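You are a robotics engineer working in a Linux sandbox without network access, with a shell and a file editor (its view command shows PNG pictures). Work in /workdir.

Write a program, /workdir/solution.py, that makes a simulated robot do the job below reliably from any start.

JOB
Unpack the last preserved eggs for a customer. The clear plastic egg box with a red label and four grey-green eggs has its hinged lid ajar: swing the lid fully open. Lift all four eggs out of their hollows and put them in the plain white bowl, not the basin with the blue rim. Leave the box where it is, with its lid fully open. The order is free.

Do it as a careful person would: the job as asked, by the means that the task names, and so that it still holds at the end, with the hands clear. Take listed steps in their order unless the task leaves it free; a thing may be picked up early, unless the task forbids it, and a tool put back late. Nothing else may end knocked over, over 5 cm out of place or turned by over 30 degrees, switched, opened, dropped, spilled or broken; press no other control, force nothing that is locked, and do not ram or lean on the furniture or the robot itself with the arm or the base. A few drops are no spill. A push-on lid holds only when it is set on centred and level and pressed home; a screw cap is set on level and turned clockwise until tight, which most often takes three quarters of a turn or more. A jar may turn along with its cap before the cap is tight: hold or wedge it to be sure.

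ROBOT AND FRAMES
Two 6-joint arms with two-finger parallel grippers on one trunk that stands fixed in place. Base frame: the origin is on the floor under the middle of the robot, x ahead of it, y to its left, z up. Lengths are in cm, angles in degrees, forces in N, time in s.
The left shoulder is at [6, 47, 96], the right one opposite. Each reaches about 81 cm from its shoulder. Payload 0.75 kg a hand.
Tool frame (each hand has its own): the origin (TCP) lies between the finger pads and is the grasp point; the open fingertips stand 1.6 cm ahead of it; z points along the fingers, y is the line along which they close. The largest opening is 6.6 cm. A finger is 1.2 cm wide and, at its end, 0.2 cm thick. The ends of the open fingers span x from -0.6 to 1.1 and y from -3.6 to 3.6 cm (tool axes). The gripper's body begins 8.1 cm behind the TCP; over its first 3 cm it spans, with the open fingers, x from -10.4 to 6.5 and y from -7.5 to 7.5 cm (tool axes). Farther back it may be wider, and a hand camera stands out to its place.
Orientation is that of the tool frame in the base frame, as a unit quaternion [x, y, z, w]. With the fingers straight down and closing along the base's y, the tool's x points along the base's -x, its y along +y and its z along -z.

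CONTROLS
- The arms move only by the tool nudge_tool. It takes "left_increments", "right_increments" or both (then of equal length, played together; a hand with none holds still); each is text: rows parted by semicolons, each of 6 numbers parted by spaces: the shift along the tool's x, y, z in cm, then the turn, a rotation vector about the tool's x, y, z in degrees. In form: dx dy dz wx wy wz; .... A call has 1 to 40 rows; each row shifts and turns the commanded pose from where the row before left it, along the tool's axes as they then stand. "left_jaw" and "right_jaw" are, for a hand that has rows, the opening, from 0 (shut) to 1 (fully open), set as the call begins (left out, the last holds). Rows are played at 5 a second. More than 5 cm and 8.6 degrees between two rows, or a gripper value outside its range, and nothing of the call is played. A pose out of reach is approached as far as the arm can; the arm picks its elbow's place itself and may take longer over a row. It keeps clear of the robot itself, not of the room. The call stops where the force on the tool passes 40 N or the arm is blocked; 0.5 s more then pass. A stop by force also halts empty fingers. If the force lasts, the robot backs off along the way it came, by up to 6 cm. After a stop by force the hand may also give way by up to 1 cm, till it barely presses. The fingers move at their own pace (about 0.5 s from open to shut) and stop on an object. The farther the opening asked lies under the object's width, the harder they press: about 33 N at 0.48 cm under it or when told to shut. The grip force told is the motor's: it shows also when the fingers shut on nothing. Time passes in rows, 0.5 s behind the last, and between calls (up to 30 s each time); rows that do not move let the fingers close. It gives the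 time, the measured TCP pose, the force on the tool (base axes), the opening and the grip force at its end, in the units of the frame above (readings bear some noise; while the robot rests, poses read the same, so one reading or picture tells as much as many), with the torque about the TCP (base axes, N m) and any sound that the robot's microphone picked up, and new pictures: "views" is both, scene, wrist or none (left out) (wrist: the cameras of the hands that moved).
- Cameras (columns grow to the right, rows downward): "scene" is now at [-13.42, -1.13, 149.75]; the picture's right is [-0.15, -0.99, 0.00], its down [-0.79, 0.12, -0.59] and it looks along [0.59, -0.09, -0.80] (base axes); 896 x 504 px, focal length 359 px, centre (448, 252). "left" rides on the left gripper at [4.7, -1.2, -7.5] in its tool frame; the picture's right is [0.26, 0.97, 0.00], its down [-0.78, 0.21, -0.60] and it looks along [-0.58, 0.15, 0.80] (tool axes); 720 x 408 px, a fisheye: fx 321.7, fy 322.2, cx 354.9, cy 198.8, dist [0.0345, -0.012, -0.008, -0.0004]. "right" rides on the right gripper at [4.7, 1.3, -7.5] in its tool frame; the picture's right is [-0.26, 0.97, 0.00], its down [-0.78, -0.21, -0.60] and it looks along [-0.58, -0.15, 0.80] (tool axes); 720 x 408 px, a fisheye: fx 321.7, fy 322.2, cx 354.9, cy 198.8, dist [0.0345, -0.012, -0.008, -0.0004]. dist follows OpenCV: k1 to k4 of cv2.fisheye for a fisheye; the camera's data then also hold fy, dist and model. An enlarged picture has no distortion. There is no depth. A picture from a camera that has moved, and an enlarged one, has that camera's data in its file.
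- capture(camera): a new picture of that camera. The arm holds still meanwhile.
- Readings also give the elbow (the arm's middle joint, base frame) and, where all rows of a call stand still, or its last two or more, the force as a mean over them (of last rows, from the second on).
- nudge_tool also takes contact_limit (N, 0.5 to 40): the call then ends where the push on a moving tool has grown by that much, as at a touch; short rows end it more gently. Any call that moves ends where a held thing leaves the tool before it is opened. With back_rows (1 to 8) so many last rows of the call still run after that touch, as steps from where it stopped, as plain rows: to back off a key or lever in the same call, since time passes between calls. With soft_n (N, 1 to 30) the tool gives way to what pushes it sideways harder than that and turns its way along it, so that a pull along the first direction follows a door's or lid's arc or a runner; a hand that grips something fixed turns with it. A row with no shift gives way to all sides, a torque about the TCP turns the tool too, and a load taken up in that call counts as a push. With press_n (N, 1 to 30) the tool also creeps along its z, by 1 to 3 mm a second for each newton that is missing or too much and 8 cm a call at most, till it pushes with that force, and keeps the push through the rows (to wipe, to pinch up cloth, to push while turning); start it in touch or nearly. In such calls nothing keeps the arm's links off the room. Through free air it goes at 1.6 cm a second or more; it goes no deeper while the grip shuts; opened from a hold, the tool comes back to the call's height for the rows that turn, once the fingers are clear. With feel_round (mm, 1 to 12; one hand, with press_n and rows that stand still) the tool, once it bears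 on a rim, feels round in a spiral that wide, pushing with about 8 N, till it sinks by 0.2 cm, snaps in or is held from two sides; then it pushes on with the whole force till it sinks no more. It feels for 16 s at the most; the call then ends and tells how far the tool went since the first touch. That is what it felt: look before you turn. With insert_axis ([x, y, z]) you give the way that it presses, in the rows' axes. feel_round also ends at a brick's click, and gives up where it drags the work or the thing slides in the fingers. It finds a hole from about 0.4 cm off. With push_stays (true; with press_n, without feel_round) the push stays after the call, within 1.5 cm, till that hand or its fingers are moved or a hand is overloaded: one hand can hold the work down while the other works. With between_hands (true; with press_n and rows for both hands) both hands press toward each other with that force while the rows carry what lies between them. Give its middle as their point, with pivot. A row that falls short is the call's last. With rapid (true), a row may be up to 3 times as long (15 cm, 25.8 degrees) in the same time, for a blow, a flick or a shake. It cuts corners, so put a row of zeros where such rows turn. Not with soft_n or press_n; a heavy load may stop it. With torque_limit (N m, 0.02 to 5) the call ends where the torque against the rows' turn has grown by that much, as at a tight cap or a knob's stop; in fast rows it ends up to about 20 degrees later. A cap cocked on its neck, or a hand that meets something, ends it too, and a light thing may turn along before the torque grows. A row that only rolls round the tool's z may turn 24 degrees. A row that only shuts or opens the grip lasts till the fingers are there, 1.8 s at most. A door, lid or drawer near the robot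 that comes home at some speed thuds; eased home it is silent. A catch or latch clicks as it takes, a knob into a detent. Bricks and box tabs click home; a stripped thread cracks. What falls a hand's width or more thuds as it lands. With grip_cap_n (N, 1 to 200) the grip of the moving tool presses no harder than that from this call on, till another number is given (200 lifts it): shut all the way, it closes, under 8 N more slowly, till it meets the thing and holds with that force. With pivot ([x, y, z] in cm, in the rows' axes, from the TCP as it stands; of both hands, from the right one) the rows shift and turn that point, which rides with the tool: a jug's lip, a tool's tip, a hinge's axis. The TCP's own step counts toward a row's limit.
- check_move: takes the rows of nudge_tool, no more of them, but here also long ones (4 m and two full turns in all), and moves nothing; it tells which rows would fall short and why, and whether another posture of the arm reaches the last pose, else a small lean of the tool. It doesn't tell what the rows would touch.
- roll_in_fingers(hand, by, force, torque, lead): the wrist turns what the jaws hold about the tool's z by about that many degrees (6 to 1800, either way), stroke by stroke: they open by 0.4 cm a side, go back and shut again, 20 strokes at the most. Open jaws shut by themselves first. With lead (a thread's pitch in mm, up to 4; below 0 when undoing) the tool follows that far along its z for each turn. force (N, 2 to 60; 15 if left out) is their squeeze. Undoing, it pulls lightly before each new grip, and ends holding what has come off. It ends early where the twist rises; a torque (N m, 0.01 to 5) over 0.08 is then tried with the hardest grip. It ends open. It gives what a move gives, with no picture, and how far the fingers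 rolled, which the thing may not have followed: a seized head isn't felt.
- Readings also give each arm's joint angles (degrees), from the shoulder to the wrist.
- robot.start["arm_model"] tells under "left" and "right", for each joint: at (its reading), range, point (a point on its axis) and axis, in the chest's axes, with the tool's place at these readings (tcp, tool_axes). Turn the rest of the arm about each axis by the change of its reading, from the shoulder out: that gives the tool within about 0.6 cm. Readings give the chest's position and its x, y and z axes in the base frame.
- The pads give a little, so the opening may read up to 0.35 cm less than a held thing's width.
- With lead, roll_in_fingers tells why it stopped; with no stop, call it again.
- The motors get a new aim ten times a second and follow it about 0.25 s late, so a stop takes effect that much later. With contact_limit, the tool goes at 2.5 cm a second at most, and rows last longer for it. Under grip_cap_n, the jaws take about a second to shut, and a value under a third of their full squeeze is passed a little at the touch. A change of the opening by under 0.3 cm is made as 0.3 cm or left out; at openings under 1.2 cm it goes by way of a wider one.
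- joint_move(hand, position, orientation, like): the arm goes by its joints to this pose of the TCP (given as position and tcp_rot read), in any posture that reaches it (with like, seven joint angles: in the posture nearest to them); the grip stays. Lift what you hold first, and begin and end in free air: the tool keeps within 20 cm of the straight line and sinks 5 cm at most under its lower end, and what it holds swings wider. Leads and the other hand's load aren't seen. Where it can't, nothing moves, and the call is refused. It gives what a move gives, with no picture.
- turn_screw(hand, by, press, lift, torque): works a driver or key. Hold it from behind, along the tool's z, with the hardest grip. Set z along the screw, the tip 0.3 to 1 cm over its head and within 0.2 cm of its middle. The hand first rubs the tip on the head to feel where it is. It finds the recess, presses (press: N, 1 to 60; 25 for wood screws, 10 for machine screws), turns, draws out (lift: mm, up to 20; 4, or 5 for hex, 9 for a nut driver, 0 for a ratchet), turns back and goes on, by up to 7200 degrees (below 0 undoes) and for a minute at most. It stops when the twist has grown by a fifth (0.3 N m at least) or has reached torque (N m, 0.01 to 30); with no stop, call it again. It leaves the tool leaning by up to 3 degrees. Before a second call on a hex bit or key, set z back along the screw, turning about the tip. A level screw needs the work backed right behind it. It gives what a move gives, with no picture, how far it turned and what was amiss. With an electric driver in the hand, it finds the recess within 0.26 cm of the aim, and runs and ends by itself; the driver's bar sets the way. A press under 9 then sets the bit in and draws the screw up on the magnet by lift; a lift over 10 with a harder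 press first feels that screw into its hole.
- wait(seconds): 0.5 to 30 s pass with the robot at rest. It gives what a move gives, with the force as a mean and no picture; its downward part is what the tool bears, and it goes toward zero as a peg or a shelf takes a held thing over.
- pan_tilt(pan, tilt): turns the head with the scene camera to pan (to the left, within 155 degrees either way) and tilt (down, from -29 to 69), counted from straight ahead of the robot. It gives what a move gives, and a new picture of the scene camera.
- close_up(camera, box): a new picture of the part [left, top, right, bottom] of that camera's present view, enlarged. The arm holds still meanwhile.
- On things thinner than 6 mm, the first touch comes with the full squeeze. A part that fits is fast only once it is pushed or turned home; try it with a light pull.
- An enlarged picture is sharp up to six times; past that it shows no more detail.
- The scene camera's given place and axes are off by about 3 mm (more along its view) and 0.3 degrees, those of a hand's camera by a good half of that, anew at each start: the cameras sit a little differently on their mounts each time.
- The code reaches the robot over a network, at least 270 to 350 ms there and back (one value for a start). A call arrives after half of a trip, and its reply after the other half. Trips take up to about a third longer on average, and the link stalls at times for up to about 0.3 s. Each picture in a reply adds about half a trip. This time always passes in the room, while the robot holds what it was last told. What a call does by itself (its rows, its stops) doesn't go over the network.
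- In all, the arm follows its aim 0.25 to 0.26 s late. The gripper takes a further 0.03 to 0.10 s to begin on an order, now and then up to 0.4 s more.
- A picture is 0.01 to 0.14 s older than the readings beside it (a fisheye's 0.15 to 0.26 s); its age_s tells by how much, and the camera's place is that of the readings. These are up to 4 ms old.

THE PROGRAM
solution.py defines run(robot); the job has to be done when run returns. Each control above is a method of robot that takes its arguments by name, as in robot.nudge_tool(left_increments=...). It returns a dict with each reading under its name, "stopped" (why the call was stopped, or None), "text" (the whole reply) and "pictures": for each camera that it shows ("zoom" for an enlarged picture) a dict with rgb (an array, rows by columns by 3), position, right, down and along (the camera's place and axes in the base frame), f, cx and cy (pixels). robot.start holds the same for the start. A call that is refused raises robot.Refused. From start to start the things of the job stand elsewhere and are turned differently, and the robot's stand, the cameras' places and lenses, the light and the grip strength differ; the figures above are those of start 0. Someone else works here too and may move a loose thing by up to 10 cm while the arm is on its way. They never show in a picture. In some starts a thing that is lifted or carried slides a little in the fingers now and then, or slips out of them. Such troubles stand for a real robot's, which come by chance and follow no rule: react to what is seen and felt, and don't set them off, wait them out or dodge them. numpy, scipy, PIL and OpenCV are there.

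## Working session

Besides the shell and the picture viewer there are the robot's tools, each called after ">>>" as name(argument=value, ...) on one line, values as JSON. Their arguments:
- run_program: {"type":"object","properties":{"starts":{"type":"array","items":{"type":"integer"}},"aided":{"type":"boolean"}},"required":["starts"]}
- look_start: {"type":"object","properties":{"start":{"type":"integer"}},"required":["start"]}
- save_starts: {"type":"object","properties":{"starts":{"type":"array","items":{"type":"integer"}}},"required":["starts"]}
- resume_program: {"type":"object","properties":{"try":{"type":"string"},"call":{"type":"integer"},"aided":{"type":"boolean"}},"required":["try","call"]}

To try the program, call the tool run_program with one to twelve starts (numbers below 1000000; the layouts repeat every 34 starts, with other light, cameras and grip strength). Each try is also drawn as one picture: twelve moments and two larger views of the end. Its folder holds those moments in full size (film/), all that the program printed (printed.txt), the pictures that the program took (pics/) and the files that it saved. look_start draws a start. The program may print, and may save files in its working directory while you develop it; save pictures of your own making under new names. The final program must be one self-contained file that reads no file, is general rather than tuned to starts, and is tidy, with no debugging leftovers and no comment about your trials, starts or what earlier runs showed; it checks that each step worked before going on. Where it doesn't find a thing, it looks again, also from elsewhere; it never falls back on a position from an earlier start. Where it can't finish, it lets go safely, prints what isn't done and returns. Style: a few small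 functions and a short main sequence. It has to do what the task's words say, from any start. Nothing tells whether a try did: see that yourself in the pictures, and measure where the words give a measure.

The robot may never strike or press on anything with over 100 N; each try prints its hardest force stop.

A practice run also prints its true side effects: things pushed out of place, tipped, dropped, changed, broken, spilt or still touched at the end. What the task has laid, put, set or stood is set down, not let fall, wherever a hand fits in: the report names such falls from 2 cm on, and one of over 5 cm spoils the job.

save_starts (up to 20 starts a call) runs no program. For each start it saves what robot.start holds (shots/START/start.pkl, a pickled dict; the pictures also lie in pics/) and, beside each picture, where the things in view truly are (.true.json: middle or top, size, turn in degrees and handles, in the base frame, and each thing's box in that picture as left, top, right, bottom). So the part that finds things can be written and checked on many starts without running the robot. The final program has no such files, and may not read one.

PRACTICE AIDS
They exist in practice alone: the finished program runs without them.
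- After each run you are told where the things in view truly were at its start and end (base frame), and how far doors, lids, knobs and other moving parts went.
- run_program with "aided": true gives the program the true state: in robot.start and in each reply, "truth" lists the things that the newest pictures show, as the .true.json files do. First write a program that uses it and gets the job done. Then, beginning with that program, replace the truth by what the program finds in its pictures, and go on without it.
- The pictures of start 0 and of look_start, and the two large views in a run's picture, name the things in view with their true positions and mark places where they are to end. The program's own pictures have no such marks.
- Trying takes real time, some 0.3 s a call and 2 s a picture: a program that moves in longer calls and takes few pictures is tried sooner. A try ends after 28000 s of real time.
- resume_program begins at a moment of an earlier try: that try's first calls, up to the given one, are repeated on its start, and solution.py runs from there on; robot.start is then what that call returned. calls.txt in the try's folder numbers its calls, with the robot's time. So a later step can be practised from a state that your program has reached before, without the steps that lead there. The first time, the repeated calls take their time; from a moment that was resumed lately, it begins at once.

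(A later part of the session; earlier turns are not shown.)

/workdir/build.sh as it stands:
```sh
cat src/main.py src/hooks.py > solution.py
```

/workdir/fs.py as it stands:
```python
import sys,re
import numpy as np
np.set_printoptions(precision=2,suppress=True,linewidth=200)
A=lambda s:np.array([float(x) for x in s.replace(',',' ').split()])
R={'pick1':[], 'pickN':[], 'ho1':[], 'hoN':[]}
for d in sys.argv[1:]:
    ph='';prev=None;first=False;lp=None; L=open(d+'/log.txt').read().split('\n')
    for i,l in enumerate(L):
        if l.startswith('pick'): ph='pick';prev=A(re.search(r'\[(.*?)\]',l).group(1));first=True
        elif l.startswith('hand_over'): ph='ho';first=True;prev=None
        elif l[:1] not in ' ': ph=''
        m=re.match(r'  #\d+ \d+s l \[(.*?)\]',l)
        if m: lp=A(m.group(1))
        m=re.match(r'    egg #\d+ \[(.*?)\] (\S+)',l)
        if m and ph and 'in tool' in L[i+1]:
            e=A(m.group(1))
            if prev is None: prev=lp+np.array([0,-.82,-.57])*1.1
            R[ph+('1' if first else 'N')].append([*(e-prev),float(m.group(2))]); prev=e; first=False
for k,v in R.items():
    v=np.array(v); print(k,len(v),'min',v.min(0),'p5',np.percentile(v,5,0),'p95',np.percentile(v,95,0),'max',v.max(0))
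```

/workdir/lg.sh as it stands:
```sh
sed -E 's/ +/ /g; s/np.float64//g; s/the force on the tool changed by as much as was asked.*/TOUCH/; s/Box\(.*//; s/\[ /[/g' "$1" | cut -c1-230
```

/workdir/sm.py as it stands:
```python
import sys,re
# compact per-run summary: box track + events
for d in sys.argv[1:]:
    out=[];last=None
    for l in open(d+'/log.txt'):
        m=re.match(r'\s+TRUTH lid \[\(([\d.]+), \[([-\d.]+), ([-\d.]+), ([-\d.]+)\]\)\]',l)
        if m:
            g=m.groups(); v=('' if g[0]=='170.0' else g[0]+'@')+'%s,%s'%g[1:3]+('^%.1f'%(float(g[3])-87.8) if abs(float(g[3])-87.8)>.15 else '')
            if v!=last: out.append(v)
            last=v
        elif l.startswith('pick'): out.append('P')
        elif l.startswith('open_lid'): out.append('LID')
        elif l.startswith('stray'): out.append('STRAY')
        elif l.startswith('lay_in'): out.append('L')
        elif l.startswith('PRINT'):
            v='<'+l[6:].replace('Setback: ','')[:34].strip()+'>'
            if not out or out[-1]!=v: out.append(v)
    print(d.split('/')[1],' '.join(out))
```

>>> run_program(starts=[7,13,26,32], aided=true)

```text
start 7: the program ran to its end; ended at 532 s after 280 calls; force stops 0; side effects: none; picture: runs/020_start7/film.png
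truly, at the start (base frame, cm): large egg box lid middle [49.8, 21.9, 92.2], turned to 23.6 degrees (shut 0.0, open 170.0); large preserved egg middle [45.6, 21.9, 87.5], turned -91.0 degrees; noodle bowl middle [51.4, -8.9, 89.2], turned -164.0 degrees; large preserved egg middle [45.7, 16.4, 87.5], turned 90.0 degrees; large preserved egg middle [45.7, 11.0, 87.5], turned -90.0 degrees; large preserved egg middle [51.4, 16.4, 87.5], turned 90.0 degrees; large egg box middle [48.5, 21.9, 86.4], turned -90.0 degrees; sweet rice cracker pack middle [48.6, 43.1, 89.2], turned -88.0 degrees; sweet rice cracker pack middle [48.4, 43.3, 86.7], turned -92.0 degrees; white tray middle [51.6, 48.5, 88.7], turned -89.0 degrees; sweet rice cracker pack middle [57.4, 43.6, 88.4], turned -86.0 degrees; sweet rice cracker pack middle [58.4, 43.6, 86.2], turned -89.0 degrees; bottle cap middle [71.5, 42.4, 105.3], turned -78.0 degrees; one key middle [69.7, 21.4, 89.6], slid to -0.0 (shut 0.0, open 0.2); two key middle [69.7, 19.0, 89.6], slid to -0.0 (shut 0.0, open 0.2); three key middle [69.7, 16.7, 89.6], slid to -0.0 (shut 0.0, open 0.2)
truly, at the end (base frame, cm): large egg box lid middle [60.8, 22.2, 86.4], turned to 170.0 degrees (shut 0.0, open 170.0); large preserved egg middle [49.0, -10.7, 89.4], turned -139.0 degrees; noodle bowl middle [51.4, -8.9, 89.2], turned -164.0 degrees; large preserved egg middle [53.6, -11.5, 89.8], turned -46.0 degrees; large preserved egg middle [48.5, -6.2, 90.6], turned 132.0 degrees; large preserved egg middle [52.3, -7.4, 88.1], turned -63.0 degrees; sweet rice cracker pack middle [48.6, 43.1, 89.2], turned -88.0 degrees; sweet rice cracker pack middle [48.4, 43.3, 86.7], turned -92.0 degrees; white tray middle [51.6, 48.5, 88.7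], turned -89.0 degrees; sweet rice cracker pack middle [57.4, 43.6, 88.4], turned -86.0 degrees; milk biscuit roll middle [47.6, 72.1, 92.5], turned -90.0 degrees; milk biscuit roll middle [47.8, 68.7, 87.9], turned -90.0 degrees; large egg box middle [47.7, 22.1, 86.8], turned -89.0 degrees; sweet rice cracker pack middle [58.4, 43.6, 86.2], turned -89.0 degrees; sweet rice cracker pack middle [46.9, 79.7, 95.1], turned -168.0 degrees
truly, parts that move: large egg box lid turns from 0 (shut) to 170 (open) degrees: 23.6 at the start, 23.6 to 170 on the way, 170 at the end; one key slides from 0 (shut) to 2 (open) mm: -0 at the start, -0 to -0 on the way, -0 at the end; two key slides from 0 (shut) to 2 (open) mm: -0 at the start, -0 to -0 on the way, -0 at the end; three key slides from 0 (shut) to 2 (open) mm: -0 at the start, -0 to -0 on the way, -0 at the end; add key slides from 0 (shut) to 2 (open) mm: -0 at the start, -0 to -0 on the way, -0 at the end; cash drawer slides from 0 (shut) to 330 (open) mm: 0 at the start, 0 to 0 on the way, 0 at the end; four key slides from 0 (shut) to 2 (open) mm: -0 at the start, -0 to -0 on the way, -0 at the end; five key slides from 0 (shut) to 2 (open) mm: -0 at the start, -0 to -0 on the way, -0 at the end
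Setback: the box has been moved
Setback: the left hand does not see the egg where it was
Setback: the left hand does not see the egg where it was
Setback: the left hand does not see the egg where it was
Setback: the left hand does not see the egg where it was

start 13: the program ran to its end; ended at 538 s after 279 calls; force stops 0; side effects: none; picture: runs/020_start13/film.png
truly, at the start (base frame, cm): large egg box lid middle [44.8, 11.9, 92.2], turned to 23.6 degrees (shut 0.0, open 170.0); large preserved egg middle [40.6, 11.9, 87.5], turned -91.0 degrees; noodle bowl middle [46.0, -22.9, 89.2], turned -27.0 degrees; large preserved egg middle [40.7, 6.5, 87.5], turned 90.0 degrees; large preserved egg middle [40.7, 1.1, 87.5], turned -90.0 degrees; large preserved egg middle [46.4, 6.5, 87.5], turned 90.0 degrees; large egg box middle [43.5, 11.9, 86.4], turned -90.0 degrees; sweet rice cracker pack middle [43.6, 33.1, 89.2], turned -88.0 degrees; sweet rice cracker pack middle [43.4, 33.3, 86.7], turned -92.0 degrees; white tray middle [46.6, 38.5, 88.7], turned -89.0 degrees; sweet rice cracker pack middle [52.4, 33.6, 88.4], turned -86.0 degrees; sweet rice cracker pack middle [53.4, 33.6, 86.2], turned -89.0 degrees; bottle cap middle [66.5, 32.4, 105.3], turned -78.0 degrees; one key middle [64.6, 11.4, 89.6], slid to -0.0 (shut 0.0, open 0.2); two key middle [64.6, 9.1, 89.6], slid to -0.0 (shut 0.0, open 0.2); three key middle [64.6, 6.7, 89.6], slid to -0.0 (shut 0.0, open 0.2)
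truly, at the end (base frame, cm): large egg box lid middle [56.5, 11.9, 86.4], turned to 170.0 degrees (shut 0.0, open 170.0); large preserved egg middle [43.0, -22.7, 89.4], turned -171.0 degrees; noodle bowl middle [46.0, -22.9, 89.2], turned -27.0 degrees; large preserved egg middle [45.7, -26.4, 90.0], turned 94.0 degrees; large preserved egg middle [45.8, -19.0, 90.4], turned 86.0 degrees; large preserved egg middle [47.6, -22.6, 88.0], turned 0.0 degrees; milk biscuit roll middle [42.6, 62.1, 92.5], turned -90.0 degrees; sweet rice cracker pack middle [43.6, 33.1, 89.2], turned -88.0 degrees; milk biscuit roll middle [42.8, 58.7, 87.9], turned -90.0 degrees; white tray middle [46.6, 38.5, 88.7], turned -89.0 degrees; sweet rice cracker pack middle [43.4, 33.3, 86.7], turned -92.0 degrees; sweet rice cracker pack middle [41.9, 69.8, 95.1], turned -168.0 degrees; egg cake pack middle [41.2, 69.6, 92.3], turned -88.0 degrees; milk biscuit roll middle [42.2, 65.5, 87.9], turned -90.0 degrees; sweet rice cracker pack middle [52.4, 33.6, 88.4], turned -86.0 degrees; sweet rice cracker pack middle [53.4, 33.6, 86.2], turned -89.0 degrees
truly, parts that move: large egg box lid turns from 0 (shut) to 170 (open) degrees: 23.6 at the start, 23.6 to 170 on the way, 170 at the end; one key slides from 0 (shut) to 2 (open) mm: -0 at the start, -0 to -0 on the way, -0 at the end; two key slides from 0 (shut) to 2 (open) mm: -0 at the start, -0 to -0 on the way, -0 at the end; three key slides from 0 (shut) to 2 (open) mm: -0 at the start, -0 to -0 on the way, -0 at the end; add key slides from 0 (shut) to 2 (open) mm: -0 at the start, -0 to -0 on the way, -0 at the end; cash drawer slides from 0 (shut) to 330 (open) mm: 0 at the start, 0 to 0 on the way, 0 at the end; four key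 slides from 0 (shut) to 2 (open) mm: -0 at the start, -0 to -0 on the way, -0 at the end; five key slides from 0 (shut) to 2 (open) mm: -0 at the start, -0 to -0 on the way, -0 at the end
Setback: the box has been moved
Setback: the left hand does not see the egg where it was
Setback: the left hand does not see the egg where it was
Setback: the left hand does not see the egg where it was
Setback: the right hand does not see the egg where it was

start 26: the program ran to its end; ended at 531 s after 277 calls; force stops 0; side effects: none; picture: runs/020_start26/film.png
truly, at the start (base frame, cm): large egg box lid middle [44.8, 16.9, 92.2], turned to 23.6 degrees (shut 0.0, open 170.0); large preserved egg middle [40.6, 16.9, 87.5], turned -91.0 degrees; noodle bowl middle [42.9, -10.0, 89.2], turned -5.0 degrees; large preserved egg middle [40.7, 11.5, 87.5], turned 90.0 degrees; large preserved egg middle [40.7, 6.1, 87.5], turned -90.0 degrees; large preserved egg middle [46.4, 11.5, 87.5], turned 90.0 degrees; large egg box middle [43.5, 16.9, 86.4], turned -90.0 degrees; sweet rice cracker pack middle [43.6, 38.1, 89.2], turned -88.0 degrees; sweet rice cracker pack middle [43.4, 38.3, 86.7], turned -92.0 degrees; white tray middle [46.6, 43.5, 88.7], turned -89.0 degrees; sweet rice cracker pack middle [52.4, 38.6, 88.4], turned -86.0 degrees; sweet rice cracker pack middle [53.4, 38.6, 86.2], turned -89.0 degrees; bottle cap middle [66.5, 37.4, 105.3], turned -78.0 degrees; one key middle [64.6, 16.4, 89.6], slid to -0.0 (shut 0.0, open 0.2); two key middle [64.6, 14.1, 89.6], slid to -0.0 (shut 0.0, open 0.2); three key middle [64.6, 11.7, 89.6], slid to -0.0 (shut 0.0, open 0.2)
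truly, at the end (base frame, cm): large egg box lid middle [56.4, 17.1, 86.4], turned to 170.0 degrees (shut 0.0, open 170.0); large preserved egg middle [40.5, -10.9, 88.9], turned 178.0 degrees; noodle bowl middle [42.9, -10.0, 89.2], turned -5.0 degrees; large preserved egg middle [41.6, -6.5, 90.3], turned -69.0 degrees; large preserved egg middle [44.2, -13.4, 90.4], turned 112.0 degrees; large preserved egg middle [44.8, -9.3, 88.3], turned 71.0 degrees; sweet rice cracker pack middle [43.6, 38.1, 89.2], turned -88.0 degrees; sweet rice cracker pack middle [43.4, 38.3, 86.7], turned -92.0 degrees; white tray middle [46.6, 43.5, 88.7], turned -89.0 degrees; milk biscuit roll middle [42.6, 67.1, 92.5], turned -90.0 degrees; milk biscuit roll middle [42.8, 63.7, 87.9], turned -90.0 degrees; sweet rice cracker pack middle [52.4, 38.6, 88.4], turned -86.0 degrees; sweet rice cracker pack middle [41.9, 74.8, 95.1], turned -168.0 degrees; sweet rice cracker pack middle [53.4, 38.6, 86.2], turned -89.0 degrees; egg cake pack middle [41.2, 74.6, 92.3], turned -88.0 degrees; milk biscuit roll middle [42.2, 70.5, 87.9], turned -90.0 degrees
truly, parts that move: large egg box lid turns from 0 (shut) to 170 (open) degrees: 23.6 at the start, 23.6 to 170 on the way, 170 at the end; one key slides from 0 (shut) to 2 (open) mm: -0 at the start, -0 to -0 on the way, -0 at the end; two key slides from 0 (shut) to 2 (open) mm: -0 at the start, -0 to -0 on the way, -0 at the end; three key slides from 0 (shut) to 2 (open) mm: -0 at the start, -0 to -0 on the way, -0 at the end; cash drawer slides from 0 (shut) to 330 (open) mm: 0 at the start, 0 to 0 on the way, 0 at the end; add key slides from 0 (shut) to 2 (open) mm: -0 at the start, -0 to -0 on the way, -0 at the end; four key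 slides from 0 (shut) to 2 (open) mm: -0 at the start, -0 to -0 on the way, -0 at the end; five key slides from 0 (shut) to 2 (open) mm: -0 at the start, -0 to -0 on the way, -0 at the end
Setback: the box has been moved
Setback: the left hand does not see the egg where it was
Setback: the left hand does not see the egg where it was
Setback: the left hand does not see the egg where it was
Setback: the left hand does not see the egg where it was

start 32: the program ran to its end; ended at 469 s after 245 calls; force stops 0; side effects: none; picture: runs/020_start32/film.png
truly, at the start (base frame, cm): large egg box lid middle [49.8, 16.9, 92.2], turned to 23.6 degrees (shut 0.0, open 170.0); large preserved egg middle [45.6, 16.9, 87.5], turned -91.0 degrees; noodle bowl middle [48.8, -14.7, 89.2], turned 118.0 degrees; large preserved egg middle [45.7, 11.5, 87.5], turned 90.0 degrees; large preserved egg middle [45.7, 6.1, 87.5], turned -90.0 degrees; large preserved egg middle [51.4, 11.5, 87.5], turned 90.0 degrees; large egg box middle [48.5, 16.9, 86.4], turned -90.0 degrees; sweet rice cracker pack middle [48.6, 38.1, 89.2], turned -88.0 degrees; sweet rice cracker pack middle [48.4, 38.3, 86.7], turned -92.0 degrees; white tray middle [51.6, 43.5, 88.7], turned -89.0 degrees; sweet rice cracker pack middle [57.4, 38.6, 88.4], turned -86.0 degrees; sweet rice cracker pack middle [58.4, 38.6, 86.2], turned -89.0 degrees
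truly, at the end (base frame, cm): large egg box lid middle [61.4, 17.3, 86.4], turned to 170.0 degrees (shut 0.0, open 170.0); large preserved egg middle [47.6, -13.2, 88.2], turned 167.0 degrees; noodle bowl middle [48.9, -14.7, 89.2], turned 117.0 degrees; large preserved egg middle [47.3, -17.6, 89.7], turned 59.0 degrees; large preserved egg middle [51.3, -11.2, 90.9], turned -118.0 degrees; large preserved egg middle [51.4, -15.5, 89.1], turned -1.0 degrees; sweet rice cracker pack middle [48.6, 38.1, 89.2], turned -88.0 degrees; sweet rice cracker pack middle [48.4, 38.3, 86.7], turned -92.0 degrees; white tray middle [51.6, 43.5, 88.7], turned -89.0 degrees; milk biscuit roll middle [47.6, 67.1, 92.5], turned -90.0 degrees; milk biscuit roll middle [47.8, 63.7, 87.9], turned -90.0 degrees; sweet rice cracker pack middle [46.9, 74.8, 95.1], turned -168.0 degrees; sweet rice cracker pack middle [57.4, 38.6, 88.4], turned -86.0 degrees; egg cake pack middle [46.2, 74.6, 92.3], turned -88.0 degrees; milk biscuit roll middle [47.2, 70.5, 87.9], turned -90.0 degrees; sweet rice cracker pack middle [58.4, 38.6, 86.2], turned -89.0 degrees
truly, parts that move: large egg box lid turns from 0 (shut) to 170 (open) degrees: 23.6 at the start, 23.6 to 170 on the way, 170 at the end; one key slides from 0 (shut) to 2 (open) mm: -0 at the start, -0 to -0 on the way, -0 at the end; two key slides from 0 (shut) to 2 (open) mm: -0 at the start, -0 to -0 on the way, -0 at the end; three key slides from 0 (shut) to 2 (open) mm: -0 at the start, -0 to -0 on the way, -0 at the end; add key slides from 0 (shut) to 2 (open) mm: -0 at the start, -0 to -0 on the way, -0 at the end; cash drawer slides from 0 (shut) to 330 (open) mm: 0 at the start, 0 to 0 on the way, 0 at the end; four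 key slides from 0 (shut) to 2 (open) mm: -0 at the start, -0 to -0 on the way, -0 at the end; five key slides from 0 (shut) to 2 (open) mm: -0 at the start, -0 to -0 on the way, -0 at the end
Setback: the box has been moved
```

```bash
cd /workdir && python sm.py runs/020_* | cut -c1-420; n=$(bash lg.sh runs/020_start13/log.txt | grep -n "right hand does not see" | head -1| cut -d: -f1); bash lg.sh runs/020_start13/log.txt | sed -n "$((n-12)),$((n+14))p" | sed -E 's/TRUTH.*eggs/eggs/' | cut -c1-150; python fs.py runs/020_*
```

```text
020_start13 23.6@49.9,11.9 <FAKE box (1.5, -2)> LID <the box has been moved> LID 49.8,11.9 <FAKE box (-2, 7.5)> P <the left hand does not see the egg> P 49.8,11.8 <FAKE bowl (-9, 0)> L <FAKE box (4, 3)> P <the left hand does not see the egg> P 49.7,11.9 <FAKE bowl (4, 8)> L <FAKE box (-6, -2)> P <the left hand does not see the egg> P 49.6,11.9 <FAKE bowl (0, 4)> L <FAKE box (0, -9)> P <the right hand does not see the
020_start26 23.6@49.9,16.9 <FAKE box (1.5, -2)> LID <the box has been moved> LID 49.7,16.9 <FAKE box (-2, 7.5)> P <the left hand does not see the egg> P <FAKE bowl (-9, 0)> L <FAKE box (4, 3)> P <the left hand does not see the egg> P 49.6,16.9 <FAKE bowl (4, 8)> L <FAKE box (-6, -2)> P <the left hand does not see the egg> P <FAKE bowl (0, 4)> L <FAKE box (0, -9)> P <the left hand does not see the egg> P 49.7,17.0 <FA
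020_start32 23.6@54.9,16.9 <FAKE box (1.5, -2)> LID <the box has been moved> LID 54.8,16.9 <FAKE box (-2, 7.5)> P 54.6,17.1 <FAKE bowl (-9, 0)> L P 54.6,17.3 <FAKE bowl (4, 8)> L <FAKE box (4, 3)> P 54.6,17.4 <FAKE bowl (0, 4)> L P 54.8,17.2 <FAKE bowl (-3, -9)> L <FAKE box (-6, -2)>
020_start7 23.6@54.9,21.9 <FAKE box (1.5, -2)> LID <the box has been moved> LID 54.8,21.9 <FAKE box (-2, 7.5)> P <the left hand does not see the egg> P <FAKE bowl (-9, 0)> L <FAKE box (4, 3)> P <the left hand does not see the egg> P 54.5,22.2 <FAKE bowl (4, 8)> L <FAKE box (-6, -2)> P <the left hand does not see the egg> P 54.3,22.4 <FAKE bowl (0, 4)> L <FAKE box (0, -9)> P <the left hand does not see the egg> P 54.1
 bowl #211 [46.55 -23. 93.5 ] 0.92
 eggs [[43.0, -22.6, 89.4], [45.7, -26.3, 89.9], [40.5, 1.0, 87.5], [47.6, -22.5, 88.1]]
 box #212 [50.28 11.5 -0.84 26.26] 0.50
 box #212 [50.22 11.66 0.1 171.82] 0.56
 box #213 [50.13 11.8 0.77 169.73] 0.66
 egg #213 [41.27 0.98 87.4 ] 0.87
 egg #213 [50.31 27.69 87.4 ] 0.13
PRINT FAKE box (0, -9)
pick [41.27 -8.02 87.4 ] 
 grasp right z [0. 0. -1.] x [-1. -0.01 0. ]
 #214 418s r [40.43 -7.9 96.49] F [9 8 7] w 6.6 0.1 
 egg #215 [39.81 -10.1 85.4 ] -0.00
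PRINT Setback: the right hand does not see the egg where it was
back_off
 #216 420s r [40.12 -8.16 103.48] F [-20 -23 -13] w 6.6 0.1 
 #217 422s r [40.13 -8.15 103.49] F [-18 -19 -11] w 6.6 0.0 
 #218 425s r [27.27 -42.95 112.21] F [11 3 8] w 6.6 0.0 
 eggs [[43.0, -22.6, 89.4], [45.7, -26.3, 89.9], [40.5, 1.0, 87.5], [47.6, -22.5, 88.1]]
 bowl #219 [46.55 -23. 93.5 ] 0.92
 eggs [[43.0, -22.6, 89.4], [45.7, -26.3, 89.9], [40.5, 1.0, 87.5], [47.6, -22.5, 88.1]]
 box #220 [50.27 11.52 -0.42 24.17] 0.50
 box #220 [50.22 11.65 0.19 171.97] 0.56
 box #221 [50.1 11.81 0.68 169.52] 0.66
 egg #221 [41.31 0.97 87.4 ] 0.87
 egg #221 [48.69 27.73 87.4 ] 0.14
pick [41.31 0.97 87.4 ] 
 grasp left z [0.16 -0.05 -0.99] x [-0.99 -0.01 -0.16]
pick1 16 min [-3.39 -2.94 -1.31  0.47] p5 [-3.28 -2.18 -1.06  0.52] p95 [-0.03  0.65  0.3   0.95] max [0.28 0.9  0.32 0.96]
pickN 95 min [-0.4  -0.22 -0.27  0.8 ] p5 [-0.09 -0.07 -0.14  0.85] p95 [0.12 0.22 0.19 0.99] max [0.31 0.37 0.84 1.01]
ho1 16 min [-0.89 -0.49 -2.55  0.67] p5 [-0.87 -0.29 -2.54  0.68] p95 [0.53 0.9  0.14 0.95] max [0.54 1.03 0.26 0.96]
hoN 92 min [-0.19 -0.64 -0.11  0.73] p5 [-0.13 -0.27 -0.08  0.77] p95 [0.16 0.09 0.24 0.96] max [0.33 0.44 0.65 0.97]
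```

```bash
cd /workdir && cp src/main.py src/main_v3.py && bash build.sh && python -c "import solution"
```

```text
(no output)
```

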